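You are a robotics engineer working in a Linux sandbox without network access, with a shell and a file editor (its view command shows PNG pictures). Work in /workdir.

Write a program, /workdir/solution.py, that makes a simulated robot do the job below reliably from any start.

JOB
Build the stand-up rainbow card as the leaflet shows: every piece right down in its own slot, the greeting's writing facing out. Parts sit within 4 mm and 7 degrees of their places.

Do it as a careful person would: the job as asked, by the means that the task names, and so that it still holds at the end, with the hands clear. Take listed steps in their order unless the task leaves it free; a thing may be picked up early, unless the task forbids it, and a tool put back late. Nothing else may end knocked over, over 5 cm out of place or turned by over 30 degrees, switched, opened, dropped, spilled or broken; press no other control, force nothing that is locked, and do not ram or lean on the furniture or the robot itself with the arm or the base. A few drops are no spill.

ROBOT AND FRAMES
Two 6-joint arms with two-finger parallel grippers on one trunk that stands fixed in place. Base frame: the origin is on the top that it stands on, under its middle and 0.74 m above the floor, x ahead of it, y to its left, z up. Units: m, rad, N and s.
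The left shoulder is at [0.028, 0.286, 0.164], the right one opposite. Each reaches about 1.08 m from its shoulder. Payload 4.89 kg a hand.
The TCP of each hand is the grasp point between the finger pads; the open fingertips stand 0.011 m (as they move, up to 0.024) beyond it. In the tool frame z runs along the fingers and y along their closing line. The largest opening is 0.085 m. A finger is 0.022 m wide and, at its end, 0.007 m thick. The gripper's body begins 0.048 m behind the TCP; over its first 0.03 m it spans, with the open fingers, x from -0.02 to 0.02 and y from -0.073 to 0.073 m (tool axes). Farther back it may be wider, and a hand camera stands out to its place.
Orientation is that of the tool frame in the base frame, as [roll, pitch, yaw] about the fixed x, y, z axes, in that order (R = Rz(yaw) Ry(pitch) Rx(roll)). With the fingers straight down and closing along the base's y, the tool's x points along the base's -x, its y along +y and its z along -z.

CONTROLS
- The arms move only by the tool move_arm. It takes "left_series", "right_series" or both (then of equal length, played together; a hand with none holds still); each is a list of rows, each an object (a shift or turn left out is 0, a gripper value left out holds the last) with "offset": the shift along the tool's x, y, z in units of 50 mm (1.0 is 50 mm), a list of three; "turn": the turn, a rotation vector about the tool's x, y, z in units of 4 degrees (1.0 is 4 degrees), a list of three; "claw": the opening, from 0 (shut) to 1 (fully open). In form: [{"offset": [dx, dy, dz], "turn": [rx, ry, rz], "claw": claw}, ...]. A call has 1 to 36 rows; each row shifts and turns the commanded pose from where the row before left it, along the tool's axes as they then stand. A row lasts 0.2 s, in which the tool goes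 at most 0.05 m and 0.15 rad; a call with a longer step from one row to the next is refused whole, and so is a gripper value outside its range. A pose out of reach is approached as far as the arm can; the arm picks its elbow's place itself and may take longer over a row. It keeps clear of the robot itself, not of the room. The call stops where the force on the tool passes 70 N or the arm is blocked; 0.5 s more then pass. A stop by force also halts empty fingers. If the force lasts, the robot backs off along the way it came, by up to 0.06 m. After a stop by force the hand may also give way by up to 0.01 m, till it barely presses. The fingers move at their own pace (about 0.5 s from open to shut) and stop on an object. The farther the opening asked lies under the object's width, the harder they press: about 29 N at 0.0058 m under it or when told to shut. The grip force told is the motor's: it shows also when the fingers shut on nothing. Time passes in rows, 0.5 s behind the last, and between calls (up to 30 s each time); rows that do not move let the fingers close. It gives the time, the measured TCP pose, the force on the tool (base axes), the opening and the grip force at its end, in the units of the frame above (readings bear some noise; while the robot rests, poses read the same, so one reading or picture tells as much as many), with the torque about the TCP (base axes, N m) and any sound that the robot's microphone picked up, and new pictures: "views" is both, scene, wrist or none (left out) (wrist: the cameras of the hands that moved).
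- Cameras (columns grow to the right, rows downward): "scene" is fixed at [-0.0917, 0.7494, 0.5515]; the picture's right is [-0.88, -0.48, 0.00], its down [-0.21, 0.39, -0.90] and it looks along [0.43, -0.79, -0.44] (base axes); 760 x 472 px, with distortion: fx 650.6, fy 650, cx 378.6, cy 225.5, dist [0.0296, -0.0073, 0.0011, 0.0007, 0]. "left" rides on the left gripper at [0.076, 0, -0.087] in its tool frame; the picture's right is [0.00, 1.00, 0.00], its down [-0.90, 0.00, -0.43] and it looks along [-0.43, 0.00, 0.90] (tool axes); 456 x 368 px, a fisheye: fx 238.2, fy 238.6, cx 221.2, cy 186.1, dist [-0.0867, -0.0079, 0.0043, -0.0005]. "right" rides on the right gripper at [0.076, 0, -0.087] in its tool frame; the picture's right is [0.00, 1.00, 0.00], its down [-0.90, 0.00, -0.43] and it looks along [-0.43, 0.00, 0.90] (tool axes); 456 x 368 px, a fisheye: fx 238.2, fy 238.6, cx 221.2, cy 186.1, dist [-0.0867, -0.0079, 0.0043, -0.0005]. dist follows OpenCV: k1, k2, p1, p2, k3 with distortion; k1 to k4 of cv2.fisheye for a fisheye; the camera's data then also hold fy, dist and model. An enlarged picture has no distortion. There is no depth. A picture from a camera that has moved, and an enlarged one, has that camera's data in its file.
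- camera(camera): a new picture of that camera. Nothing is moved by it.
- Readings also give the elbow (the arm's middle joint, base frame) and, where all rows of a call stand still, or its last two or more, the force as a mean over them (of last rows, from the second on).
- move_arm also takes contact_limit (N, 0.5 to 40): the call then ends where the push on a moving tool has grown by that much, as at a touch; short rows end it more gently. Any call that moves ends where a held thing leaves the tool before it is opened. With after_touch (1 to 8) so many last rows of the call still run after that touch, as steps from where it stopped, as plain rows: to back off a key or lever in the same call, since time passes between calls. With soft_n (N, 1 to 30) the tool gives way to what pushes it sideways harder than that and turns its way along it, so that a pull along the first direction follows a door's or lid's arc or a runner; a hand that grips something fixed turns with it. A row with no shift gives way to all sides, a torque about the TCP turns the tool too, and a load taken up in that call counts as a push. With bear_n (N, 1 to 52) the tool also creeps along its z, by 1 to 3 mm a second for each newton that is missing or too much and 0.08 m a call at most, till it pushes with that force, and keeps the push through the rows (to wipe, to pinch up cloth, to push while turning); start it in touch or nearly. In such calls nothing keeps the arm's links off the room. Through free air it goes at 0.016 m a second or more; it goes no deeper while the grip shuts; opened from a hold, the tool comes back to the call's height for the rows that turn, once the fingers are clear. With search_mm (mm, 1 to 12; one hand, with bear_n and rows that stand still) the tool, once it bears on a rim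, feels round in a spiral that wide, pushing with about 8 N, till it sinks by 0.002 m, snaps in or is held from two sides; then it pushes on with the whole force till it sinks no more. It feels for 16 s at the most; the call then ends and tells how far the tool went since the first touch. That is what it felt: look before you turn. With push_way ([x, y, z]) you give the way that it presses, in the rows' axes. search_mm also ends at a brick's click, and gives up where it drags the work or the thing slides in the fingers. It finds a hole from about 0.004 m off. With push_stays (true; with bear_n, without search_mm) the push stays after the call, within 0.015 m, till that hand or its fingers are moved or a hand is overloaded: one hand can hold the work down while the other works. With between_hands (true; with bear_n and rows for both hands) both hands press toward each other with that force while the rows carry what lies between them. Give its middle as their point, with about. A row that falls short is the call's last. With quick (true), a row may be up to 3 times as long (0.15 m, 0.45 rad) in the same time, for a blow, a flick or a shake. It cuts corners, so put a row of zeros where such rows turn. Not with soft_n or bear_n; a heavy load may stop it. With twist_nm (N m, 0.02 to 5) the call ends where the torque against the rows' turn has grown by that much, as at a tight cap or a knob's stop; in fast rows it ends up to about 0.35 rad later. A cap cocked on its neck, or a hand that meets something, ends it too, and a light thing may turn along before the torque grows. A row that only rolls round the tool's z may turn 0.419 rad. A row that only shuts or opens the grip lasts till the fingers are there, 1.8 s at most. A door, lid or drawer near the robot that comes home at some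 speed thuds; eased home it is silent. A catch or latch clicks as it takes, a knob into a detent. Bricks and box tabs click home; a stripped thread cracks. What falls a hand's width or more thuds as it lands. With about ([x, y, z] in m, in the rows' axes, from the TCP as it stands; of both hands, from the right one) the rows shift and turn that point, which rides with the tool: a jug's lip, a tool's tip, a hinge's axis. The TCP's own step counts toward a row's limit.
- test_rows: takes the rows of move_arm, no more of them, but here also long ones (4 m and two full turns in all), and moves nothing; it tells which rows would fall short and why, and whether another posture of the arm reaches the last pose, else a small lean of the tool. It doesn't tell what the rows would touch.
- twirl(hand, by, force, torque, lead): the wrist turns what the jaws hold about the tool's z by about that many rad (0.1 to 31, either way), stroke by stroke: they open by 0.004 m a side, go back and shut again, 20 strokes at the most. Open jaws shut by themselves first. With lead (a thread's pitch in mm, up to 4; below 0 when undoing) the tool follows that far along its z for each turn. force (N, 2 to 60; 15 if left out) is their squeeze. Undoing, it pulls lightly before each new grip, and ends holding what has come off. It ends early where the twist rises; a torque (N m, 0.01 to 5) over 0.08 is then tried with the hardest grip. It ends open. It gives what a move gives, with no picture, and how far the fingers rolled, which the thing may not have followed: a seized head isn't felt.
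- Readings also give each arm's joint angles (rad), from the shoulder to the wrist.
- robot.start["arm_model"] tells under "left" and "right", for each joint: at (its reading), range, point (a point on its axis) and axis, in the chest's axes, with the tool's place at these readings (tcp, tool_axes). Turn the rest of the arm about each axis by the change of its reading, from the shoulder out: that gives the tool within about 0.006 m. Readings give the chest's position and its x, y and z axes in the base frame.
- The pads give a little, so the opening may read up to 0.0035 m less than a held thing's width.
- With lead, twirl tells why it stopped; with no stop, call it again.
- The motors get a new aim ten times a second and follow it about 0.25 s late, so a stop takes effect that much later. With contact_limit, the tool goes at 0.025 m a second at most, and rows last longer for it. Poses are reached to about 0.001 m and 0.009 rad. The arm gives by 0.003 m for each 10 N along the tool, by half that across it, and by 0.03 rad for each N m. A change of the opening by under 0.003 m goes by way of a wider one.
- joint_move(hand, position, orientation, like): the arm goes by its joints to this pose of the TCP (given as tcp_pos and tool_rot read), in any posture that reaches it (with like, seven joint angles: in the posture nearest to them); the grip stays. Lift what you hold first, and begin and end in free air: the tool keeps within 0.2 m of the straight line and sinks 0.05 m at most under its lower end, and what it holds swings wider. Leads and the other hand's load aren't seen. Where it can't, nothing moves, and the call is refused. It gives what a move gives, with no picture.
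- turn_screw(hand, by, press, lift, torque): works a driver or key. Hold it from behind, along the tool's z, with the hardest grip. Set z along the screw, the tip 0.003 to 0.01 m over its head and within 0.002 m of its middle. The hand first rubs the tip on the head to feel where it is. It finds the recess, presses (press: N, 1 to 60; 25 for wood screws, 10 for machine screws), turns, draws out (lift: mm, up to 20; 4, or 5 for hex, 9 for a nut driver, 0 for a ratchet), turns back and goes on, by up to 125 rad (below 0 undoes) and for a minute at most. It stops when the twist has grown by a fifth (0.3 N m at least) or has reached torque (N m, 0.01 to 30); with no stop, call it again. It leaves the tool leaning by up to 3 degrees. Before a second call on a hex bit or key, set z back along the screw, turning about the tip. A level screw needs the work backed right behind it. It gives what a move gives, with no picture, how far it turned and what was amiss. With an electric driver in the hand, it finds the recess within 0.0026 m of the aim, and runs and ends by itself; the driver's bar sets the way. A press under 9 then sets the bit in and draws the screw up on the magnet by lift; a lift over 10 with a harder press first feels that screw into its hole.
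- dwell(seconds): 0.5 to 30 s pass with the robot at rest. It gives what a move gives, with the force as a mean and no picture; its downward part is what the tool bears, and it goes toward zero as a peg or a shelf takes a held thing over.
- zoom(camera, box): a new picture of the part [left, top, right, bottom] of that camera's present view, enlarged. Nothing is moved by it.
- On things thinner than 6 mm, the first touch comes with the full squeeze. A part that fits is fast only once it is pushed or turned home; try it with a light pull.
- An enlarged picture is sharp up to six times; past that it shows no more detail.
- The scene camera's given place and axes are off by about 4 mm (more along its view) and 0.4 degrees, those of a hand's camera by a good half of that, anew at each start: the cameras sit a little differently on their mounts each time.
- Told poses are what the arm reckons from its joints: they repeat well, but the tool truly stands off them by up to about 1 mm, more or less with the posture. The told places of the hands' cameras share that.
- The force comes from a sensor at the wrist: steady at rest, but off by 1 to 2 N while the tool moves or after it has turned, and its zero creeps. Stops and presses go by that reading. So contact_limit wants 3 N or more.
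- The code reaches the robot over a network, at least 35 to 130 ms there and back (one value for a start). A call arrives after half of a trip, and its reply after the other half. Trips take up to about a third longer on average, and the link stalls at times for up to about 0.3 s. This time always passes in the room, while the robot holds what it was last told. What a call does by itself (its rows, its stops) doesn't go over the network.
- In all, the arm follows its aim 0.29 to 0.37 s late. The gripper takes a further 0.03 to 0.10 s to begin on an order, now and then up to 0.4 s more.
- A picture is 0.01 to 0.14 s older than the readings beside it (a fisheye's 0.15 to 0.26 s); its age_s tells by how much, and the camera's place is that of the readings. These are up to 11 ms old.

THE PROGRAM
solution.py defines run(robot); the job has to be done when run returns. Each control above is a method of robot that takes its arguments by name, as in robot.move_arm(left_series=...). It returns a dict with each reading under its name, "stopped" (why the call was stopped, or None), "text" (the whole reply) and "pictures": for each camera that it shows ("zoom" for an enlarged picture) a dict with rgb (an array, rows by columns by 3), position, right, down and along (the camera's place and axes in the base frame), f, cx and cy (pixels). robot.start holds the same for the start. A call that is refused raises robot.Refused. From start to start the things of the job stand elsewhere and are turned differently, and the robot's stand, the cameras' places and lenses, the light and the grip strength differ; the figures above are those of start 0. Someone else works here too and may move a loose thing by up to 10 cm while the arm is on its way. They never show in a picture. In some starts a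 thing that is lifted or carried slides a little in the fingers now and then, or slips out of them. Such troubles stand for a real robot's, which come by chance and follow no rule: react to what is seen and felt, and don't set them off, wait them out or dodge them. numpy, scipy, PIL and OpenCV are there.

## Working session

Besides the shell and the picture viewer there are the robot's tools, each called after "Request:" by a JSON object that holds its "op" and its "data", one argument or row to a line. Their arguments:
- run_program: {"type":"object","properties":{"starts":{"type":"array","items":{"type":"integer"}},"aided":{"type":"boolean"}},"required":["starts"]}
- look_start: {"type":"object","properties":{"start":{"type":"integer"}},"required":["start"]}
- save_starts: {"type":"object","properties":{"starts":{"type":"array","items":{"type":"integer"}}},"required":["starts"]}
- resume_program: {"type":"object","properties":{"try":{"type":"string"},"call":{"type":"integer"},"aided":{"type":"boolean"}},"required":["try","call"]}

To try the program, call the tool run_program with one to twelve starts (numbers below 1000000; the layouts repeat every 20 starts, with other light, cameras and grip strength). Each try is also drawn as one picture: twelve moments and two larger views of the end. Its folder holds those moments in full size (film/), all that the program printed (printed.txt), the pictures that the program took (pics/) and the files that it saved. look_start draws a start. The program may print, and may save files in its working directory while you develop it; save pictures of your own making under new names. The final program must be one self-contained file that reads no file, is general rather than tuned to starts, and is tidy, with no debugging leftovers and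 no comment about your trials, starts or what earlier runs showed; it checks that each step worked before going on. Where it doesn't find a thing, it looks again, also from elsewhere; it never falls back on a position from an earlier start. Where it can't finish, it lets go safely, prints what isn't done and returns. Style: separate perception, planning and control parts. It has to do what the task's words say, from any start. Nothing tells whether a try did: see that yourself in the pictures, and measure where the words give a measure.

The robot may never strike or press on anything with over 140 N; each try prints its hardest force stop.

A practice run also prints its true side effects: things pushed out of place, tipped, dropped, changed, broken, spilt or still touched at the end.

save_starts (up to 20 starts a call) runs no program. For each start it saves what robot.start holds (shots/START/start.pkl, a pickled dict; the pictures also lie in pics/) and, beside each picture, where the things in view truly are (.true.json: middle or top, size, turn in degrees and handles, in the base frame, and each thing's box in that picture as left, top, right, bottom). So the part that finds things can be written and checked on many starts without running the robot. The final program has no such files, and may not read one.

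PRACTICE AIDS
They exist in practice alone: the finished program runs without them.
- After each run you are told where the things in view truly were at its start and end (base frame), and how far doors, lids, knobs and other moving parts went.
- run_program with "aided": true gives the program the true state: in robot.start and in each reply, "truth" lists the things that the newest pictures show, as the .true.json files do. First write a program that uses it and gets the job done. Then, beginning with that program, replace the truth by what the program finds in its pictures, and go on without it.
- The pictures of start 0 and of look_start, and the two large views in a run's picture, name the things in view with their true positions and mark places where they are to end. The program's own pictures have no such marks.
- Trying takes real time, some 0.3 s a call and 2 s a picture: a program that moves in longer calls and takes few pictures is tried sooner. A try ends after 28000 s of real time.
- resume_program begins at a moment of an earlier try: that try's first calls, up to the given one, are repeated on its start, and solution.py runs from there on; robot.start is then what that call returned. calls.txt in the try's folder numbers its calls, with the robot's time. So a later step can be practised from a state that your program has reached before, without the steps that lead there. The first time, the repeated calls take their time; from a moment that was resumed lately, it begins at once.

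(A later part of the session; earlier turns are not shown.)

Request:
{"op": "run_program", "data": {
  "starts": [27,31,33,34,39,37],
  "aided": true
}}

```text
start 27: the program ran to its end; ended at 895 s after 528 calls; force stops 0; side effects: none; picture: runs/024_start27/film.png
truly, at the start (base frame, m): slotted card base middle [0.28, -0.114, 0.01], turned -23.0 degrees; greeting banner middle [0.262, -0.357, 0.024], turned -82.0 degrees; paper cloud middle [0.307, -0.303, 0.03], turned -82.0 degrees; paper cloud middle [0.32, -0.396, 0.03], turned -82.0 degrees; purple rainbow arch middle [0.24, 0.147, 0.034], turned -83.0 degrees; blue rainbow arch middle [0.273, 0.151, 0.04], turned -83.0 degrees; green rainbow arch middle [0.307, 0.155, 0.046], turned -83.0 degrees; yellow rainbow arch middle [0.341, 0.16, 0.052], turned -83.0 degrees; orange rainbow arch middle [0.375, 0.164, 0.058], turned -83.0 degrees; red rainbow arch middle [0.408, 0.169, 0.064], turned -83.0 degrees; pink paper balloon middle [0.364, -0.3, 0.071], turned -82.0 degrees; teal paper balloon middle [0.375, -0.383, 0.083], turned -82.0 degrees; purple paper balloon middle [0.434, -0.372, 0.086], turned -82.0 degrees; paper sun middle [0.422, -0.293, 0.083], turned -82.0 degrees; sky panel middle [0.441, 0.173, 0.09], turned -83.0 degrees; rainbow card leaflet middle [0.607, -0.089, 0.133], turned -90.0 degrees
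truly, at the end (base frame, m): slotted card base middle [0.28, -0.116, 0.01], turned -23.0 degrees; greeting banner middle [0.255, -0.174, 0.024], turned -23.0 degrees; paper cloud middle [0.197, -0.134, 0.03], turned -23.0 degrees; paper cloud middle [0.325, -0.188, 0.03], turned -23.0 degrees; purple rainbow arch middle [0.267, -0.148, 0.034], turned -23.0 degrees; blue rainbow arch middle [0.271, -0.136, 0.04], turned -23.0 degrees; green rainbow arch middle [0.277, -0.125, 0.046], turned -23.0 degrees; yellow rainbow arch middle [0.282, -0.113, 0.052], turned -23.0 degrees; orange rainbow arch middle [0.287, -0.101, 0.058], turned -23.0 degrees; red rainbow arch middle [0.291, -0.089, 0.064], turned -23.0 degrees; pink paper balloon middle [0.374, -0.107, 0.071], turned -23.0 degrees; teal paper balloon middle [0.344, -0.094, 0.083], turned -23.0 degrees; purple paper balloon middle [0.29, -0.072, 0.086], turned -23.0 degrees; paper sun middle [0.235, -0.048, 0.083], turned -23.0 degrees; sky panel middle [0.304, -0.061, 0.09], turned -23.0 degrees; narrow drying rack middle [0.346, -0.345, 0.01], turned -82.0 degrees
The teal balloon: it could not be passed to the other hand.
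The card is built.

start 31: the program ran to its end; ended at 931 s after 507 calls; force stops 0; side effects: none; picture: runs/024_start31/film.png
truly, at the start (base frame, m): slotted card base middle [0.188, 0.007, 0.01], turned 91.0 degrees; greeting banner middle [0.205, -0.245, 0.024], turned -90.0 degrees; paper cloud middle [0.257, -0.198, 0.03], turned -90.0 degrees; paper cloud middle [0.257, -0.292, 0.03], turned -90.0 degrees; purple rainbow arch middle [0.195, 0.261, 0.034], turned -92.0 degrees; blue rainbow arch middle [0.229, 0.26, 0.04], turned -92.0 degrees; green rainbow arch middle [0.263, 0.258, 0.046], turned -92.0 degrees; yellow rainbow arch middle [0.297, 0.257, 0.052], turned -92.0 degrees; orange rainbow arch middle [0.331, 0.255, 0.058], turned -92.0 degrees; red rainbow arch middle [0.365, 0.254, 0.064], turned -92.0 degrees; pink paper balloon middle [0.314, -0.203, 0.071], turned -90.0 degrees; teal paper balloon middle [0.313, -0.287, 0.083], turned -90.0 degrees; purple paper balloon middle [0.373, -0.285, 0.086], turned -90.0 degrees; paper sun middle [0.373, -0.205, 0.083], turned -90.0 degrees; sky panel middle [0.397, 0.253, 0.09], turned -92.0 degrees; rainbow card leaflet middle [0.547, -0.046, 0.133], turned -94.0 degrees
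truly, at the end (base frame, m): slotted card base middle [0.188, 0.006, 0.01], turned 91.0 degrees; greeting banner middle [0.252, 0.007, 0.024], turned 91.0 degrees; paper cloud middle [0.239, -0.062, 0.03], turned 91.0 degrees; paper cloud middle [0.237, 0.075, 0.03], turned 91.0 degrees; purple rainbow arch middle [0.223, 0.006, 0.034], turned 91.0 degrees; blue rainbow arch middle [0.21, 0.006, 0.04], turned 91.0 degrees; green rainbow arch middle [0.197, 0.007, 0.046], turned 91.0 degrees; yellow rainbow arch middle [0.185, 0.006, 0.052], turned 91.0 degrees; orange rainbow arch middle [0.17, 0.006, 0.058], turned 91.0 degrees; red rainbow arch middle [0.16, 0.006, 0.064], turned 91.0 degrees; pink paper balloon middle [0.143, 0.088, 0.071], turned 91.0 degrees; teal paper balloon middle [0.143, 0.055, 0.083], turned 91.0 degrees; purple paper balloon middle [0.144, -0.003, 0.086], turned 91.0 degrees; paper sun middle [0.144, -0.062, 0.083], turned 91.0 degrees; sky panel middle [0.128, 0.005, 0.09], turned 91.0 degrees; wide drying rack middle [0.297, 0.257, 0.01], turned -92.0 degrees
The card is built.

start 33: the program ran to its end; ended at 995 s after 593 calls; force stops 0; side effects: none; picture: runs/024_start33/film.png
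truly, at the start (base frame, m): slotted card base middle [0.242, 0.069, 0.01], turned -41.0 degrees; greeting banner middle [0.27, -0.196, 0.024], turned -88.0 degrees; paper cloud middle [0.32, -0.147, 0.03], turned -88.0 degrees; paper cloud middle [0.323, -0.241, 0.03], turned -88.0 degrees; purple rainbow arch middle [0.245, 0.314, 0.034], turned -89.0 degrees; blue rainbow arch middle [0.279, 0.314, 0.04], turned -89.0 degrees; green rainbow arch middle [0.313, 0.315, 0.046], turned -89.0 degrees; yellow rainbow arch middle [0.347, 0.315, 0.052], turned -89.0 degrees; orange rainbow arch middle [0.381, 0.316, 0.058], turned -89.0 degrees; red rainbow arch middle [0.415, 0.316, 0.064], turned -89.0 degrees; pink paper balloon middle [0.377, -0.15, 0.071], turned -88.0 degrees; teal paper balloon middle [0.379, -0.234, 0.083], turned -88.0 degrees; purple paper balloon middle [0.438, -0.229, 0.086], turned -88.0 degrees; paper sun middle [0.435, -0.15, 0.083], turned -88.0 degrees; sky panel middle [0.448, 0.317, 0.09], turned -89.0 degrees; rainbow card leaflet middle [0.591, 0.03, 0.133], turned -90.0 degrees
truly, at the end (base frame, m): slotted card base middle [0.241, 0.067, 0.01], turned -41.0 degrees; greeting banner middle [0.199, 0.02, 0.024], turned -41.0 degrees; paper cloud middle [0.157, 0.076, 0.03], turned -41.0 degrees; paper cloud middle [0.261, -0.015, 0.03], turned -41.0 degrees; purple rainbow arch middle [0.218, 0.041, 0.034], turned -41.0 degrees; blue rainbow arch middle [0.227, 0.051, 0.04], turned -41.0 degrees; green rainbow arch middle [0.235, 0.061, 0.046], turned -41.0 degrees; yellow rainbow arch middle [0.244, 0.071, 0.052], turned -41.0 degrees; orange rainbow arch middle [0.253, 0.081, 0.058], turned -41.0 degrees; red rainbow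 arch middle [0.26, 0.089, 0.064], turned -41.0 degrees; pink paper balloon middle [0.333, 0.047, 0.071], turned -41.0 degrees; teal paper balloon middle [0.308, 0.069, 0.083], turned -41.0 degrees; purple paper balloon middle [0.266, 0.108, 0.086], turned -41.0 degrees; paper sun middle [0.22, 0.146, 0.083], turned -41.0 degrees; sky panel middle [0.281, 0.112, 0.09], turned -41.0 degrees; wide drying rack middle [0.347, 0.315, 0.01], turned -89.0 degrees
The blue arch: the card base is not seen.
The blue arch: no hand can take it there.
The teal balloon: it could not be passed to the other hand.
The card is built.

start 34: the program ran to its end; ended at 880 s after 505 calls; force stops 0; side effects: none; picture: runs/024_start34/film.png
truly, at the start (base frame, m): slotted card base middle [0.207, -0.06, 0.01], turned -28.0 degrees; greeting banner middle [0.209, -0.321, 0.024], turned -84.0 degrees; paper cloud middle [0.256, -0.268, 0.03], turned -84.0 degrees; paper cloud middle [0.266, -0.362, 0.03], turned -84.0 degrees; purple rainbow arch middle [0.195, 0.21, 0.034], turned -84.0 degrees; blue rainbow arch middle [0.229, 0.214, 0.04], turned -84.0 degrees; green rainbow arch middle [0.263, 0.217, 0.046], turned -84.0 degrees; yellow rainbow arch middle [0.297, 0.221, 0.052], turned -84.0 degrees; orange rainbow arch middle [0.331, 0.224, 0.058], turned -84.0 degrees; red rainbow arch middle [0.364, 0.228, 0.064], turned -84.0 degrees; pink paper balloon middle [0.313, -0.267, 0.071], turned -84.0 degrees; teal paper balloon middle [0.32, -0.351, 0.083], turned -84.0 degrees; purple paper balloon middle [0.38, -0.342, 0.086], turned -84.0 degrees; paper sun middle [0.371, -0.263, 0.083], turned -84.0 degrees; sky panel middle [0.397, 0.231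, 0.09], turned -84.0 degrees; rainbow card leaflet middle [0.55, -0.023, 0.133], turned -86.0 degrees
truly, at the end (base frame, m): slotted card base middle [0.206, -0.061, 0.01], turned -29.0 degrees; greeting banner middle [0.176, -0.116, 0.024], turned -29.0 degrees; paper cloud middle [0.122, -0.071, 0.03], turned -29.0 degrees; paper cloud middle [0.243, -0.138, 0.03], turned -29.0 degrees; purple rainbow arch middle [0.189, -0.092, 0.034], turned -29.0 degrees; blue rainbow arch middle [0.196, -0.081, 0.04], turned -29.0 degrees; green rainbow arch middle [0.202, -0.069, 0.046], turned -29.0 degrees; yellow rainbow arch middle [0.208, -0.058, 0.052], turned -29.0 degrees; orange rainbow arch middle [0.215, -0.046, 0.058], turned -29.0 degrees; red rainbow arch middle [0.221, -0.034, 0.064], turned -29.0 degrees; pink paper balloon middle [0.3, -0.062, 0.071], turned -29.0 degrees; teal paper balloon middle [0.271, -0.046, 0.083], turned -29.0 degrees; purple paper balloon middle [0.221, -0.016, 0.086], turned -29.0 degrees; paper sun middle [0.168, 0.011, 0.083], turned -29.0 degrees; sky panel middle [0.234, -0.01, 0.09], turned -29.0 degrees; narrow drying rack middle [0.294, -0.311, 0.01], turned -84.0 degrees
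The teal balloon: it could not be passed to the other hand.
The card is built.

start 39: the program ran to its end; ended at 1019 s after 585 calls; force stops 0; side effects: none; picture: runs/024_start39/film.png
truly, at the start (base frame, m): slotted card base middle [0.314, 0.105, 0.01], turned 56.0 degrees; greeting banner middle [0.255, -0.145, 0.024], turned -91.0 degrees; paper cloud middle [0.307, -0.099, 0.03], turned -91.0 degrees; paper cloud middle [0.306, -0.192, 0.03], turned -91.0 degrees; purple rainbow arch middle [0.238, 0.36, 0.034], turned -90.0 degrees; blue rainbow arch middle [0.272, 0.36, 0.04], turned -90.0 degrees; green rainbow arch middle [0.306, 0.36, 0.046], turned -90.0 degrees; yellow rainbow arch middle [0.34, 0.36, 0.052], turned -90.0 degrees; orange rainbow arch middle [0.374, 0.36, 0.058], turned -90.0 degrees; red rainbow arch middle [0.408, 0.36, 0.064], turned -90.0 degrees; pink paper balloon middle [0.364, -0.104, 0.071], turned -91.0 degrees; teal paper balloon middle [0.361, -0.188, 0.083], turned -91.0 degrees; purple paper balloon middle [0.421, -0.187, 0.086], turned -91.0 degrees; paper sun middle [0.423, -0.107, 0.083], turned -91.0 degrees; sky panel middle [0.441, 0.36, 0.09], turned -90.0 degrees; rainbow card leaflet middle [0.579, 0.062, 0.133], turned -92.0 degrees
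truly, at the end (base frame, m): slotted card base middle [0.314, 0.102, 0.01], turned 56.0 degrees; greeting banner middle [0.366, 0.067, 0.024], turned 56.0 degrees; paper cloud middle [0.315, 0.017, 0.03], turned 56.0 degrees; paper cloud middle [0.393, 0.132, 0.03], turned 56.0 degrees; purple rainbow arch middle [0.343, 0.083, 0.034], turned 56.0 degrees; blue rainbow arch middle [0.332, 0.09, 0.04], turned 56.0 degrees; green rainbow arch middle [0.322, 0.097, 0.046], turned 56.0 degrees; yellow rainbow arch middle [0.311, 0.105, 0.052], turned 56.0 degrees; orange rainbow arch middle [0.3, 0.112, 0.058], turned 56.0 degrees; red rainbow arch middle [0.288, 0.12, 0.064], turned 56.0 degrees; pink paper balloon middle [0.323, 0.196, 0.071], turned 56.0 degrees; teal paper balloon middle [0.303, 0.17, 0.083], turned 56.0 degrees; purple paper balloon middle [0.273, 0.12, 0.086], turned 56.0 degrees; paper sun middle [0.238, 0.072, 0.083], turned 56.0 degrees; sky panel middle [0.264, 0.136, 0.09], turned 56.0 degrees; wide drying rack middle [0.34, 0.36, 0.01], turned -90.0 degrees
The purple arch: it slipped out of the fingers.
The purple balloon: it could not be passed to the other hand.
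The card is built.

start 37: the program ran to its end; ended at 892 s after 524 calls; force stops 0; side effects: none; picture: runs/024_start37/film.png
truly, at the start (base frame, m): slotted card base middle [0.204, -0.005, 0.01], turned 81.0 degrees; greeting banner middle [0.26, -0.252, 0.024], turned -90.0 degrees; paper cloud middle [0.312, -0.205, 0.03], turned -90.0 degrees; paper cloud middle [0.312, -0.299, 0.03], turned -90.0 degrees; purple rainbow arch middle [0.238, 0.263, 0.034], turned -87.0 degrees; blue rainbow arch middle [0.272, 0.265, 0.04], turned -87.0 degrees; green rainbow arch middle [0.306, 0.267, 0.046], turned -87.0 degrees; yellow rainbow arch middle [0.34, 0.268, 0.052], turned -87.0 degrees; orange rainbow arch middle [0.374, 0.27, 0.058], turned -87.0 degrees; red rainbow arch middle [0.408, 0.272, 0.064], turned -87.0 degrees; pink paper balloon middle [0.368, -0.21, 0.071], turned -90.0 degrees; teal paper balloon middle [0.367, -0.294, 0.083], turned -90.0 degrees; purple paper balloon middle [0.427, -0.292, 0.086], turned -90.0 degrees; paper sun middle [0.427, -0.212, 0.083], turned -90.0 degrees; sky panel middle [0.44, 0.274, 0.09], turned -87.0 degrees; rainbow card leaflet middle [0.589, -0.055, 0.133], turned -86.0 degrees
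truly, at the end (base frame, m): slotted card base middle [0.204, -0.005, 0.01], turned 81.0 degrees; greeting banner middle [0.267, -0.015, 0.024], turned 81.0 degrees; paper cloud middle [0.241, -0.081, 0.03], turned 81.0 degrees; paper cloud middle [0.264, 0.055, 0.03], turned 81.0 degrees; purple rainbow arch middle [0.239, -0.011, 0.034], turned 81.0 degrees; blue rainbow arch middle [0.226, -0.008, 0.04], turned 81.0 degrees; green rainbow arch middle [0.213, -0.006, 0.046], turned 81.0 degrees; yellow rainbow arch middle [0.201, -0.005, 0.052], turned 81.0 degrees; orange rainbow arch middle [0.188, -0.002, 0.058], turned 81.0 degrees; red rainbow arch middle [0.176, 0.0, 0.064], turned 81.0 degrees; pink paper balloon middle [0.173, 0.084, 0.071], turned 81.0 degrees; teal paper balloon middle [0.168, 0.052, 0.083], turned 81.0 degrees; purple paper balloon middle [0.159, -0.006, 0.086], turned 81.0 degrees; paper sun middle [0.15, -0.065, 0.083], turned 81.0 degrees; sky panel middle [0.146, 0.005, 0.09], turned 81.0 degrees; wide drying rack middle [0.34, 0.268, 0.01], turned -87.0 degrees
The sun: it could not be passed to the other hand.
The card is built.
```

```bash
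cd /workdir && cat mk.sh && wc -l src/*.py && ls runs | tail -5 && cat dev/ev.sh
```

```text
#!/bin/bash
# mk.sh [dev script]: build solution.py with logging ; mk.sh final: build the clean one
cat src/[a-e]_*.py > dev/core.py
if [ "$1" = final ]; then cp dev/core.py solution.py; else cat dev/core.py dev/wrap.py $1 > solution.py; fi
python3 -c "import solution"
  272 src/a_kit.py
  489 src/b_see.py
  392 src/c_plan.py
  126 src/d_control.py
  514 src/e_job.py
 1793 total
024_start31
024_start33
024_start34
024_start37
024_start39
#!/bin/bash
# unusual events of runs
for d in "$@"; do echo "== $d"; grep -E "insert -> (-0.00[2-9]|0.00[2-9]|0.01|0.02|inf)|face_on|press_down.*->|align -> F|> find_again|^\[.*! |TEST|> (recover|hand_over|regrip|put_back)|heard|sound" runs/$d/trace.txt | sed -E 's/ cpu.*//; s/ [0-9.]+\]/]/; s/TEST (.).*\(row [0-9]+: ([^;]*);.*/T\1:\2/; s/the arm would meet the //; s/ at its end.*//; s/([0-9]\.[0-9]{4})[0-9]+/\1/; s/  */ /g' | cut -c1-110 | tr '\n' ';' ; echo; done
```

```bash
cd /workdir && cat src/a_kit.py src/e_job.py
```

```text
"""Builds the stand-up rainbow card: fourteen flat pieces go from two racks into a slotted base.

The file has five parts: the kit's shapes, perception, planning, control and the job itself.
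Poses are 4x4 matrices; lengths are metres, or millimetres where they are multiplied by MM.
"""
import contextlib
import itertools
from dataclasses import dataclass

import cv2
import numpy as np
from scipy import ndimage
from scipy.optimize import least_squares
from scipy.spatial import cKDTree
from scipy.spatial.distance import cdist
from scipy.spatial.transform import Rotation

MM = 0.001
DEG = np.pi / 180
HANDS = ("left", "right")
OTHER = {"left": "right", "right": "left"}


class Trouble(Exception):
    """A step did not work."""


def pose(shift=(0, 0, 0), turn=(0, 0, 0)):
    result = np.eye(4)
    result[:3, :3] = cv2.Rodrigues(np.array(turn, float))[0]
    result[:3, 3] = shift
    return result


def twist(frame):
    """The shift and the rotation vector of a pose, as six numbers."""
    return np.r_[frame[:3, 3], Rotation.from_matrix(frame[:3, :3]).as_rotvec()]


def inv(frame):
    return np.linalg.inv(frame)


def apply(frame, points):
    return np.asarray(points) @ frame[:3, :3].T + frame[:3, 3]


def raised(frame, height):
    return pose((0, 0, height)) @ frame


def backed_off(tool, distance):
    return tool @ pose((0, 0, -distance))


def turned_about(point, turn):
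    return pose(point, turn) @ pose(-np.asarray(point))


def wrapped(angle):
    return (angle + np.pi) % (2 * np.pi) - np.pi


def unit(vectors):
    return vectors / (np.linalg.norm(vectors, axis=-1, keepdims=True) + 1e-12)


# ======================================================================================
# The kit
#
# A board's frame lies in the middle of its top face, x along the slots and y to the back.
# A piece's frame lies in the middle of its lower edge and has the axes of its board.
# ======================================================================================

BOARD_HEIGHT = 19 * MM
SLOT_DEPTH = 15 * MM
SLOT_EXCESS = 2.8 * MM
THICKNESS = 3 * MM
LEAFLET_HEIGHT = 0.27
LEAFLET_LEAN = 27 * DEG
HALF_TURN = pose(turn=(0, 0, np.pi))


@dataclass(eq=False)
class Board:
    name: str
    size: np.ndarray
    slot_width: float
    colour: np.ndarray
    tint: np.ndarray
    slots: list
    pose: np.ndarray = None

    def faces(self, frame):
        """The corners of the top and of the underside when the board has this pose."""
        corners = self.size / 2 * np.array([(1, 1), (-1, 1), (-1, -1), (1, -1)])
        return [apply(frame, np.insert(corners, 2, z, axis=1)) for z in (0, -BOARD_HEIGHT)]


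@dataclass(eq=False)
class Slot:
    board: Board
    x: float
    y: float
    length: float

    def seat(self, board_pose=None):
        """The pose of a piece that is right down in this slot."""
        return (self.board.pose if board_pose is None else board_pose) @ pose((self.x, self.y, -SLOT_DEPTH))


class Piece:
    """A flat piece, which stands in `slot`, or lies with the pose `loose`, or is held or lost.

    `pinches` are places for the fingertips on its faces: x, z and the hand's lean.
    `necks` are places to take it by its edges when it lies flat: x, z, the turn and the width.
    """

    def __init__(self, name, colour, half_outline, pinches, necks, home, goal):
        half = np.array(half_outline, float) * MM
        self.name = name
        self.colour = np.array(colour, float)
        self.outline = np.vstack([half, half[::-1] * (-1, 1)])
        self.half_width, self.height = half.max(axis=0)
        self.half_foot = half[half[:, 1] == 0, 0].max()
        self.pinches = np.array(pinches, float) * (MM, MM, DEG)
        self.necks = np.reshape(necks, (-1, 4)) * (MM, MM, DEG, MM)
        self.home, self.goal = self._cut_slot(*home), self._cut_slot(*goal)
        self.slot, self.loose, self.last_known = self.home, None, None
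        self.points = self._cover(4 * MM)

    @property
    def pose(self):
        return self.slot.seat() if self.slot else self.loose

    def lose(self, last_known):
        self.slot, self.loose, self.last_known = None, None, last_known

    def found(self, frame):
        """Notes where a lost piece is; its two faces look alike, so it counts as turned the least."""
        frame = max(frame, frame @ HALF_TURN, key=lambda each: np.sum(each[:3, :3] * self.last_known[:3, :3]))
        self.slot, self.loose = None, frame
        for slot, tolerance in ((self.home, 4 * MM), (self.goal, 8 * MM)):
            if np.abs(apply(inv(slot.seat()) @ frame, self.points) - self.points).max() < tolerance:
                self.slot = slot

    def _cut_slot(self, board, x, y):
        board.slots.append(Slot(board, x * MM, y * MM, 2 * self.half_foot + SLOT_EXCESS))
        return board.slots[-1]

    def _cover(self, spacing):
        contour = self.outline.astype(np.float32)
        grid = itertools.product(np.arange(-self.half_width, self.half_width, 2 * spacing),
                                 np.arange(0, self.height, 2 * spacing))
        inner = [(x, 0, z) for x, z in grid if cv2.pointPolygonTest(contour, (x, z), True) > THICKNESS]
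        rim, normals = self.rim(spacing)
        return np.vstack([rim - normals * THICKNESS / 2] + inner)

    def rim(self, spacing):
        """Points along the outline in the piece's frame, and their outward normals."""
        ring = np.vstack([self.outline, self.outline[:1]])
        way = np.r_[0, np.cumsum(np.linalg.norm(np.diff(ring, axis=0), axis=1))]

        def at(stations):
            x, z = (np.interp(stations, way, column) for column in ring.T)
            return np.c_[x, np.zeros_like(x), z]

        stations = np.arange(spacing / 2, way[-1] - spacing / 4, spacing)
        along = unit(at(stations + 1e-5) - at(stations))
        return at(stations), np.cross((0, 1, 0), along)

    def silhouette(self, eye, spacing):
        """Points, tangents and outward directions of the edges that bound the piece for this eye."""
        points, normals = self.rim(spacing)
        rim_shown = np.sum((eye - points) * normals, axis=1) > 0
        edges = []
        for side in (-1, 1):
            face = np.array([0, side, 0])
            keep = rim_shown != (eye @ face > THICKNESS / 2)
            edges.append(np.array([points + face * THICKNESS / 2, np.cross(normals, face), normals + face])[:, keep])
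        return np.hstack(edges)

    def faces(self, frame):
        """The outlines of the front and the back when the piece has this pose."""
        return [apply(frame, np.insert(self.outline, 1, y, axis=1))
                for y in (-THICKNESS / 2, THICKNESS / 2)]


def arc(x, z, across, up, first, last):
    angles = np.linspace(first, last, int(abs(last - first) / 5) + 2) * DEG
    return list(zip(x + across * np.cos(angles), z + up * np.sin(angles)))


def fan(x, z, reach, leans=(0, 15, -15, 25, -25)):
    """Pinches that point at (x, z) from several sides and end `reach` short of it."""
    return [(x + reach * np.sin(lean * DEG), z + reach * np.cos(lean * DEG), lean) for lean in leans]


class Kit:
    """The three boards, the leaflet's place, and the pieces in the order of the leaflet's steps."""

    def __init__(self):
        def board(name, size, slot_width, colour, tint):
            return Board(name, np.array(size) * MM, slot_width * MM, np.array(colour, float), np.float32(tint), [])

        wood = 4.2, (200, 165, 120), (1, 0, -1)
        base = board("card base", (210, 145), 5.2, (130, 160, 95), (-0.5, 1, -0.5))
        wide = board("wide rack", (210, 235), *wood)
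        narrow = board("narrow rack", (170, 235), *wood)
        foot = [(0, 0), (9, 0), (9, 15), (3, 15)]
        stick = [(0, z, 0, 6) for z in (82, 60, 35)] + [(0, 7, 0, 18)]

        def cloud(name, side):
            shape = ([(0, 0), (17, 0)] + arc(18, 28, 12, 12, -95, 92)
                     + arc(0, 33, 18, 18, 23, 90))
            pinches = fan(0, 30, 0, (0, 15, -15, 24, -24, 31, -31))
            pinches += [(8, 29, 21), (-8, 29, -21), (19, 24, 4), (-19, 24, -4)]
            necks = [(0, 3, 0, 34), (0, 28, 0, 60), (0, 25.5, 90, 51)]
            return Piece(f"{name} cloud", (225, 220, 215), shape, pinches, necks,
                         (narrow, 47 * side, -32.8), (base, 69 * side, -49))

        def arch(rank, name, colour):
            outer, inner = 32 + 12 * rank, 20 + 12 * rank
            shape = (arc(0, 27, inner, inner, 90, 0) + [(inner, 0), (outer, 0)]
                     + arc(0, 27, outer, outer, 0, 90))
            legs = [(side * (outer - inset), z, side * lean) for side in (1, -1)
                    for inset, z, lean in ((6, 38, 33), (8, 42, 40), (10, 46, 50))]
            necks = [(x, z, lean + 90, 13) for x, z, lean in fan(0, 27, outer - 6, (0, 45, -45))]
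            necks += [(outer - 6, 14, 0, 12), (6 - outer, 14, 0, 12)]
            return Piece(f"{name} arch", colour, shape, fan(0, 27, outer - 17) + legs, necks,
                         (wide, 0, -102 + 34 * rank), (base, 0, -35 + 13 * rank))

        def balloon(name, colour, height, home, x):
            shape = foot + arc(0, height - 17.5, 15, 17.5, -78.5, 90)
            pinches = fan(0, height - 17.5, -4) + [(4, height - 21.5, 3), (-4, height - 21.5, -3)]
            return Piece(f"{name} balloon", colour, shape, pinches, stick + [(0, height - 17.5, 0, 30)],
                         (narrow, *home), (base, x, 45))

        rays = [(r * np.cos(a * DEG), 133 + r * np.sin(a * DEG))
                for a, r in zip(range(-75, 91, 15), itertools.cycle((17, 24)))]
        banner = [(0, 0), (30, 0), (30, 16), (44, 16), (44, 39), (0, 39)]
        sky = [(0, 0), (85, 0), (85, 16), (100, 16)] + arc(84, 156, 16, 16, 0, 90) + [(0, 172)]
        self.base = base
        self.racks = [wide, narrow]
        self.boards = [base, wide, narrow]
        self.leaflet = None
        self.banner = Piece("greeting banner", (225, 212, 190), banner, fan(0, 22, 0),
                            [(0, 3, 0, 60), (43, 27.5, 90, 23), (-43, 27.5, 90, 23)],
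                            (narrow, 0, -85), (base, 0, -63))
        self.pieces = [
            self.banner,
            cloud("left", -1),
            cloud("right", 1),
            arch(0, "purple", (115, 65, 145)),
            arch(1, "blue", (55, 100, 170)),
            arch(2, "green", (75, 140, 65)),
            arch(3, "yellow", (220, 175, 45)),
            arch(4, "orange", (215, 110, 40)),
            arch(5, "red", (185, 45, 45)),
            Piece("sun", (225, 170, 35), foot + [(3, 113)] + rays, fan(0, 133, -2), stick,
                  (narrow, -40, 84.2), (base, -68, 45)),
            balloon("purple", (145, 90, 175), 163, (40, 84.2), -8),
            balloon("teal", (45, 145, 135), 157, (42, 24.2), 50),
            balloon("pink", (215, 90, 140), 133, (-42, 24.2), 83),
            Piece("sky panel", (150, 180, 205), sky, fan(21, 152, 0) + fan(-34, 152, 0), [],
                  (wide, 0, 102), (base, 0, 60)),
        ]

    def standing(self):
        return [piece for piece in self.pieces if piece.slot and piece.slot.board.pose is not None]


# ======================================================================================
# The job
# ======================================================================================

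ATTEMPTS = 7
OVERVIEWS = ((0.40, 0.22), (0.48, 0.15), (0.42, 0.40))
CALIBRATION_VIEWS = ((0, 50, 220, -120), (50, -20, 110, -120), (0, 30, 110, 0),
                     (60, 0, 220, 0), (-20, -50, 220, 120), (40, 20, 110, 120))


class Builder:
    def __init__(self, robot):
        chest = np.array(robot.start["chest position"])
        self.robot = robot
        self.kit = Kit()
        self.arms = {hand: Arm(robot, hand) for hand in HANDS}
        self.models = {hand: Kinematics(robot.start["arm_model"][hand], chest) for hand in HANDS}
        self.last_hand = "right"

    def room(self, ignored=None):
        return Surroundings(self.kit, self.models, ignored)

    # ---- moving about

    def park(self, arm, spots):
        """Takes the arm to the first of these poses that it can get to. False if there is none."""
        room = self.room()
        for spot in spots:
            path = room.route(arm.hand, arm.aim, spot, arm.gap, arm.load)
            if path and not arm.objection(path):
                return arm.follow(path, rest=0)
        return False

    def withdraw(self, arm):
        return self.park(arm, self.room().parking_spots(arm.hand, [self.arms[OTHER[arm.hand]].aim], 0.03))

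    def clear_way(self, arm, goal, gap, ignored=None, onward=()):
        """A route to above the goal from which the arm can go down and onward; None if there is none.

        The other arm is parked if it is in the way.
        """
        other, room = self.arms[OTHER[arm.hand]], self.room(ignored)
        choice, spares = 0, [0.03, 0.06, 0.10]
        for _ in range(6):
            path = room.route(arm.hand, arm.aim, goal, gap, arm.load, choice=choice)
            if path is None:
                break
            whole = [*ending_at(path, goal), *onward]
            if room.arm_clearance(arm.hand, whole, [other.aim]) < spares[0]:
                spots = room.parking_spots(other.hand, whole, spares[0])
                if spots and not self.park(other, spots) and self.withdraw(arm):
                    self.park(other, spots)
                    continue
            objection = arm.objection(whole)
            if not objection:
                return path
            if "other arm" in objection and len(spares) > 1:
                del spares[0]
            else:
                choice += 1
        return None

    def travel(self, arm, goal, gap=None, ignored=None, depth=0.0):
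        """Goes to above the goal, with room to go on down to that depth under it."""
        path = self.clear_way(arm, goal, gap or arm.gap, ignored, [raised(goal, -depth)] * 2)
        if path is None:
            raise Trouble("there is no free way")
        if not arm.follow(path, gap=gap, rest=3):
            raise Trouble(f"the arm did not arrive ({arm.stopped})")

    def go_to(self, arm, goal, gap=None):
        """Goes right to the goal. False if there is none, or no way to it."""
        path = goal is not None and self.clear_way(arm, goal, gap or arm.gap)
        return bool(path) and arm.follow(ending_at(path, goal), gap=gap, rest=3)

    # ---- finding things

    def find(self, arm, wide_view, board, centre, reach, slack=1.0):
        """Searches for a board and checks each likely place in an enlarged picture."""
        known = [other for other in self.kit.boards if other is not board and other.pose is not None]
        for guesses in search_board(wide_view, board, centre, reach, known):
            view = arm.look_at([board.faces(guess) for guess in guesses], margin=0.12)
            closer = next(search_board(view, board, guesses[0][:2, 3], 0.05, known), [])
            frame = locate_board(view, board, self.kit.pieces, closer or guesses, slack)
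            if frame is not None:
< truncated lines 358-490 >
            frame = locate_loose(views, piece, self.kit, point) if len(views) > 1 else None
            if frame is None:
                break
            middle = np.r_[apply(frame, piece.points)[:, :2].mean(axis=0), BOARD_HEIGHT]
            if np.linalg.norm(middle - point) < 0.08:
                return frame
            point = middle
        return None

    def find_fallen(self, piece):
        """Searches for a lost piece, from several places if need be, and notes where it is."""
        def promise(patch):
            return min(patch[1], 1e-3) / (0.1 + np.linalg.norm(patch[0][:2] - piece.last_known[:2, 3]))

        checked = []
        for place in OVERVIEWS:
            patches = [(np.r_[piece.last_known[:2, 3], BOARD_HEIGHT], 2e-4)]
            for view in self.overview(*place).values():
                patches += colour_patches(view, piece, self.kit)
            points = (point for point, _ in sorted(patches, key=promise, reverse=True)
                      if all(np.linalg.norm(point - old) > 0.05 for old in checked))
            for point in itertools.islice(points, 3):
                checked.append(point)
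                frame = self.examine(piece, point)
                if frame is not None:
                    return piece.found(frame)
        raise Trouble("it has fallen and is not seen")

    # ---- taking a piece

    def choose_grip(self, piece, tried):
        """The best grip not yet tried, and whether it can put the piece in without the other hand."""
        room = self.room(ignored=piece)

        def untried_first(grips):
            return sorted(grips, key=lambda grip: sum(
                grip.hand == old.hand and np.allclose(grip.on_piece, old.on_piece) for old in tried))

        for grip in untried_first(direct_grips(piece, room, self.last_hand)):
            taken, placed = piece.pose @ grip.on_piece, piece.goal.seat() @ grip.on_piece
            carry = ending_at(room.route(grip.hand, taken, placed, THICKNESS, (piece, inv(grip.on_piece))), placed)
            if carry and self.clear_way(self.arms[grip.hand], taken, PICK_GAP, piece, [taken] * 2 + carry):
                return grip, True
        for grip in untried_first(relay_grips(piece, room)):
            if self.clear_way(self.arms[grip.hand], piece.pose @ grip.on_piece, grip.width + LOOSE_PLAY, piece):
                return grip, False
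        raise Trouble("no hand can take it there")

    def grasp_standing(self, arm, piece, grip):
        """Pinches a piece that stands in a slot. Returns the tool's pose at which it did."""
        def pinch():
            return piece.pose @ grip.on_piece

        clear = piece.height + FINGERTIP + 12 * MM - grip.on_piece[2, 3]
        self.come_to(arm, piece.slot.board, lambda: raised(pinch(), clear), gap=PICK_GAP, ignored=piece)
        above = raised(pinch(), clear - 5 * MM)
        if not arm.follow([arm.aim_for(tool) for tool in [above] + line(above, pinch(), 5 * MM)], limit=4):
            raise Trouble("the fingers met something")
        tool = arm.tool
        arm.grasp(THICKNESS)
        return tool

    def grasp_fallen(self, arm, piece, grip):
        """Pinches a loose piece; by its edges, with the fingertips on what it lies on."""
        by_edges = grip.width > THICKNESS
        pinch = piece.pose @ grip.on_piece
        if not self.go_to(arm, backed_off(pinch, LOOSE_APPROACH), grip.width + LOOSE_PLAY):
            raise Trouble("there is no free way")
        arrived = (arm.glide(backed_off(pinch, 6 * MM), step=4 * MM, limit=4, rest=0)
                   and arm.glide(backed_off(pinch, -8 * MM * by_edges), step=1.5 * MM, limit=4))
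        if (inv(pinch) @ arm.tool)[2, 3] < -6 * MM:
            raise Trouble("the fingers met something")
        arm.grasp(grip.width, bearing=3 if by_edges and not arrived else None)
        return arm.tool

    def pick(self, piece, grip):
        """Takes a piece and lifts it clear. Returns the arm that holds it."""
        arm, slot, rest = self.arms[grip.hand], piece.slot, piece.pose
        self.last_hand = grip.hand
        tool = (self.grasp_standing if slot else self.grasp_fallen)(arm, piece, grip)
        error = twist(inv(piece.pose @ grip.on_piece) @ tool)
        arm.piece, arm.hold = piece, inv(grip.on_piece @ pose(error[:3] * (1, 0, 1), error[3:] * (0, 1, 0)))
        piece.lose(rest)
        if not arm.glide(raised(arm.aim, LIFT_OUT), step=4 * MM, limit=8, rest=0):
            arm.glide(tool, step=2 * MM, limit=12)
            arm.release(grip.width + 6 * MM)
            piece.slot = slot
            raise Trouble("it does not come free")
        return arm

    def hand_over(self, giver):
        """Passes the held piece to the other hand, in a grip that can put it in. Returns that arm."""
        piece, taker, room = giver.piece, self.arms[OTHER[giver.hand]], self.room()
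        giving, gap = Grip(giver.hand, inv(giver.hold), giver.gap), THICKNESS + 2 * LOOSE_PLAY
        for grip in receiving_grips(giving, placing_grips(piece, room), room):
            meeting, load = meeting_pose(giving, grip), (piece, inv(grip.on_piece))
            pinch = meeting @ grip.on_piece
            waiting = backed_off(pinch, 0.14)
            if not (room.route(taker.hand, pinch, piece.goal.seat() @ grip.on_piece, THICKNESS, load)
                    and self.go_to(taker, waiting, gap) and self.go_to(giver, meeting @ giving.on_piece)
                    and np.allclose(taker.aim, waiting, atol=0.02) and not taker.objection(line(waiting, pinch))):
                continue
            if taker.glide(backed_off(pinch, LOOSE_APPROACH)) and taker.glide(pinch, step=4 * MM, limit=4):
                with contextlib.suppress(Trouble):
                    taker.grasp(THICKNESS)
                    giver.release(giver.gap + LOOSE_PLAY)
                    taker.piece, taker.hold = load
            empty = giver if taker.piece else taker
            empty.glide(backed_off(empty.aim, 0.14))
            if taker.piece:
                self.measure_hold(taker)
                return taker
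        raise Trouble("it could not be passed to the other hand")

    # ---- putting a piece in

    def align(self, arm, target):
        """Brings the held piece's foot to the target; the arm takes small steps only from afar."""
        for attempt in range(6):
            error = twist(inv(target) @ arm.tool @ arm.hold)
            sideways = abs(error[1]) + arm.piece.half_foot * abs(error[5])
            if max(sideways / 0.3, abs(error[0]) / 0.4, abs(error[2]) / 1.0) < MM * (1 + 0.2 * attempt):
                break
            tilt = error[3:5] * (np.abs(error[3:5]) > 0.008)
            gain = 1.0 if attempt == 0 else 0.6
            goal = target @ pose(-gain * error[:3], -gain * np.r_[tilt, error[5]]) @ inv(target) @ arm.aim
            aside = target @ pose((2 * MM, 2 * MM, 4 * MM), (0, 0, 0.02)) @ inv(target) @ goal
            if not arm.follow(line(arm.aim, aside, 5 * MM) + [aside] + line(aside, goal, 3 * MM), limit=3.5):
                return False
        return True

    def insert(self, arm, slot):
        """Lowers the held piece till it bears or the fingers run out of room. Returns the way left."""
        def remaining():
            return (inv(slot.seat()) @ arm.tool @ arm.hold)[2, 3]

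        free = arm.force[2]
        stop = self.room().release_height(arm.hand, slot.seat() @ inv(arm.hold))
        ending = [(stop / MM, 2, 6, 2.5)] if stop else [(2, 2.5, 6, 2.5), (-1.5, 1, 10, 1.0), (-3, 1, 10, 1.0)]
        for height, step, limit, bearing in [(13.5, 1.5, 4, 1.8), (10, 1, 8, 2.5)] + ending:
            arrived = arm.glide(raised(arm.aim, height * MM - remaining()), step=step * MM, limit=limit)
            if not arrived or arm.force[2] - free > bearing:
                break
        return remaining()

    def press_down(self, arm, piece):
        """Presses on a standing piece's top with the shut fingertips, and feels that it is right down."""
        top = apply(piece.pose, (0, 0, piece.height))
        corner = np.array([-11 * MM * np.clip(10 * arm.aim[2, 0], -1, 1), 0, FINGERTIP])

        def aim_at(height):
            return pose(top + (0, 0, height) - apply(arm.tool, corner)) @ arm.aim

        if not arm.glide(aim_at(SLOT_DEPTH + 3 * MM), gap=0.0, step=20 * MM, rest=3):
            raise Trouble("the hand does not get over it")
        for force in (6, 14):
            if arm.glide(aim_at(2 * MM), step=2 * MM, limit=force):
                arm.glide(aim_at(-6 * MM), step=MM, limit=force)
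            down = arm.stopped and abs(apply(arm.tool, corner)[2] - top[2]) < 2 * MM
            arm.glide(aim_at(SLOT_DEPTH + 3 * MM), step=10 * MM)
            if down:
                return
        raise Trouble("it was not felt to be right down")

    def press_again(self, piece):
        """Presses a piece that is in its slot down from straight above."""
        for grip in placing_grips(piece, self.room(ignored=piece)):
            def above():
                return raised(piece.pose @ grip.on_piece, piece.height + 0.045 - grip.on_piece[2, 3])

            arm = self.arms[grip.hand]
            if self.clear_way(arm, above(), RELEASE_GAP):
                self.come_to(arm, piece.slot.board, above, gap=RELEASE_GAP)
                return self.press_down(arm, piece)
        raise Trouble("no hand can press it down")

    def place(self, arm, slot):
        """Puts the held piece right down into the slot and lets go of it."""
        piece = arm.piece

        def hover():
            return raised(slot.seat(), LIFT_OUT + 12 * MM) @ inv(arm.hold)

        shifts = [(0, 0), (0, 0), (1, 0), (-1, 0), (0, 0.8), (0, -0.8), (2, 0), (-2, 0)]
        for tries in (2, 2, 6, 8, 8):
            self.come_to(arm, slot.board, hover, depth=LIFT_OUT + 8 * MM)
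            for x, y in shifts[:tries]:
                aligned = self.align(arm, slot.seat() @ pose((x * MM, y * MM, SLOT_DEPTH + 2.5 * MM)))
                remaining = self.insert(arm, slot) if aligned else np.inf
                if remaining < 7 * MM:
                    return self.let_go(arm, slot, remaining)
                arm.glide(raised(arm.aim, hover()[2, 3] - arm.aim[2, 3]), step=4 * MM, rest=3)
                if remaining > SLOT_DEPTH + 1.5 * MM or self.sight(arm, slot.board) is None:
                    break
            self.measure_hold(arm)
        raise Trouble("it does not go into its slot")

    def let_go(self, arm, slot, remaining):
        """Leaves the piece in the slot. Unless it was felt and is seen right down, it is pressed down."""
        piece, pinch = arm.piece, apply(inv(arm.hold), (0, 0, FINGERTIP))
        clear = piece.height + FINGERTIP + 18 * MM - inv(arm.hold)[2, 3]
        arm.release()
        piece.slot = slot
        arm.glide(raised(arm.aim, clear), step=10 * MM)
        if slot is piece.goal:
            view = self.sight(arm, slot.board)
            felt = abs(remaining) < 1.2 * MM and abs(pinch[0]) < 40 * MM
            if not (felt and view and piece_support(view, piece, piece.pose) > 0.6):
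                self.press_down(arm, piece)

    def check_writing(self):
        """Looks at the banner's faces. If the writing shows at the back, the banner has to come out."""
        banner, hands = self.kit.banner, (self.last_hand, OTHER[self.last_hand])
        for side, height, hand, yaw in itertools.product((-1, 1), (0.13, 0.21), hands, (0, np.pi)):
            arm = self.arms[hand]
            heading = np.arctan2(arm.aim[1, 0], arm.aim[0, 0]) + yaw
            spot = looking_down(apply(banner.pose, (0, side * 0.1, height)), heading)
            if self.room().headroom(hand, spot, arm.gap) < 8 * MM or not self.go_to(arm, spot):
                continue
            seen = self.sight(arm, self.kit.base)
            ink = ink_share(arm.look_at(banner.faces(banner.pose)), banner.pose) if seen else None
            if ink is None or (side < 0 and ink < 0.1):
                continue
            if side > 0 and ink > 0.1:
                banner.slot, banner.loose = None, banner.pose @ HALF_TURN
            return
        print("The banner's writing could not be made out.")

    def lay_down(self, arm):
        """Lowers the held piece onto a free part of the table and lets go of it."""
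        spots = self.room().table_spots(arm.hand, arm.aim, arm.gap, arm.load)
        any(self.go_to(arm, spot) for spot in itertools.islice(spots, 5))
        lowest = apply(arm.tool @ arm.hold, arm.piece.points)[:, 2].min()
        arm.glide(raised(arm.aim, -lowest), step=3 * MM, limit=4)
        arm.piece.lose(arm.tool @ arm.hold)
        arm.release(arm.gap + LOOSE_PLAY)
        arm.glide(raised(arm.aim, 0.06), step=10 * MM)

    # ---- the whole card

    def empty_hands(self):
        """Puts what a hand still holds back into its rack, or else on the table."""
        for arm in self.arms.values():
            with contextlib.suppress(Trouble):
                if arm.piece and arm.hold[2, 2] < -0.5:
                    self.place(arm, arm.piece.home)
            with contextlib.suppress(Trouble):
                if arm.piece:
                    self.lay_down(arm)

    def install(self, piece):
        """Gets one piece into its slot, beginning again from where it is when a step goes wrong."""
        tried = []
        for attempt in range(ATTEMPTS):
            try:
                if piece.pose is None:
                    self.find_fallen(piece)
                if piece.slot is piece.goal:
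                    self.press_again(piece)
                else:
                    grip, direct = self.choose_grip(piece, tried)
                    tried.append(grip)
                    arm = self.pick(piece, grip)
                    self.place(arm if direct else self.hand_over(arm), piece.goal)
                if piece is self.kit.banner:
                    self.check_writing()
                if piece.slot is piece.goal:
                    return
            except Trouble as trouble:
                print(f"The {piece.name}: {trouble}.")
                self.empty_hands()
                if piece.pose is not None and (attempt % 2 or not piece.slot):
                    piece.lose(piece.pose)
        raise Trouble(f"the {piece.name} could not be put in")

    def build(self):
        to_do = list(self.kit.pieces)
        try:
            self.survey()
            for arm in self.arms.values():
                self.calibrate(arm)
            while to_do:
                self.install(to_do[0])
                del to_do[0]
        except Trouble as trouble:
            print(f"Stopped: {trouble}. Not done: {', '.join(piece.name for piece in to_do)}.")
        else:
            print("The card is built.")
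        if self.kit.leaflet is not None:
            for hand in (self.last_hand, OTHER[self.last_hand]):
                with contextlib.suppress(Trouble):
                    self.withdraw(self.arms[hand])


def run(robot):
    Builder(robot).build()
```

```bash
cd /workdir && ./mk.sh final && rm -rf src_024 && cp -r src src_024 && grep -nE "truth|open\(|import os|pickle|debug|TODO" solution.py; python3 -m pyflakes solution.py 2>&1 | head; wc solution.py
```

```text
python3.13: No module named pyflakes
 1793 10472 87257 solution.py
```

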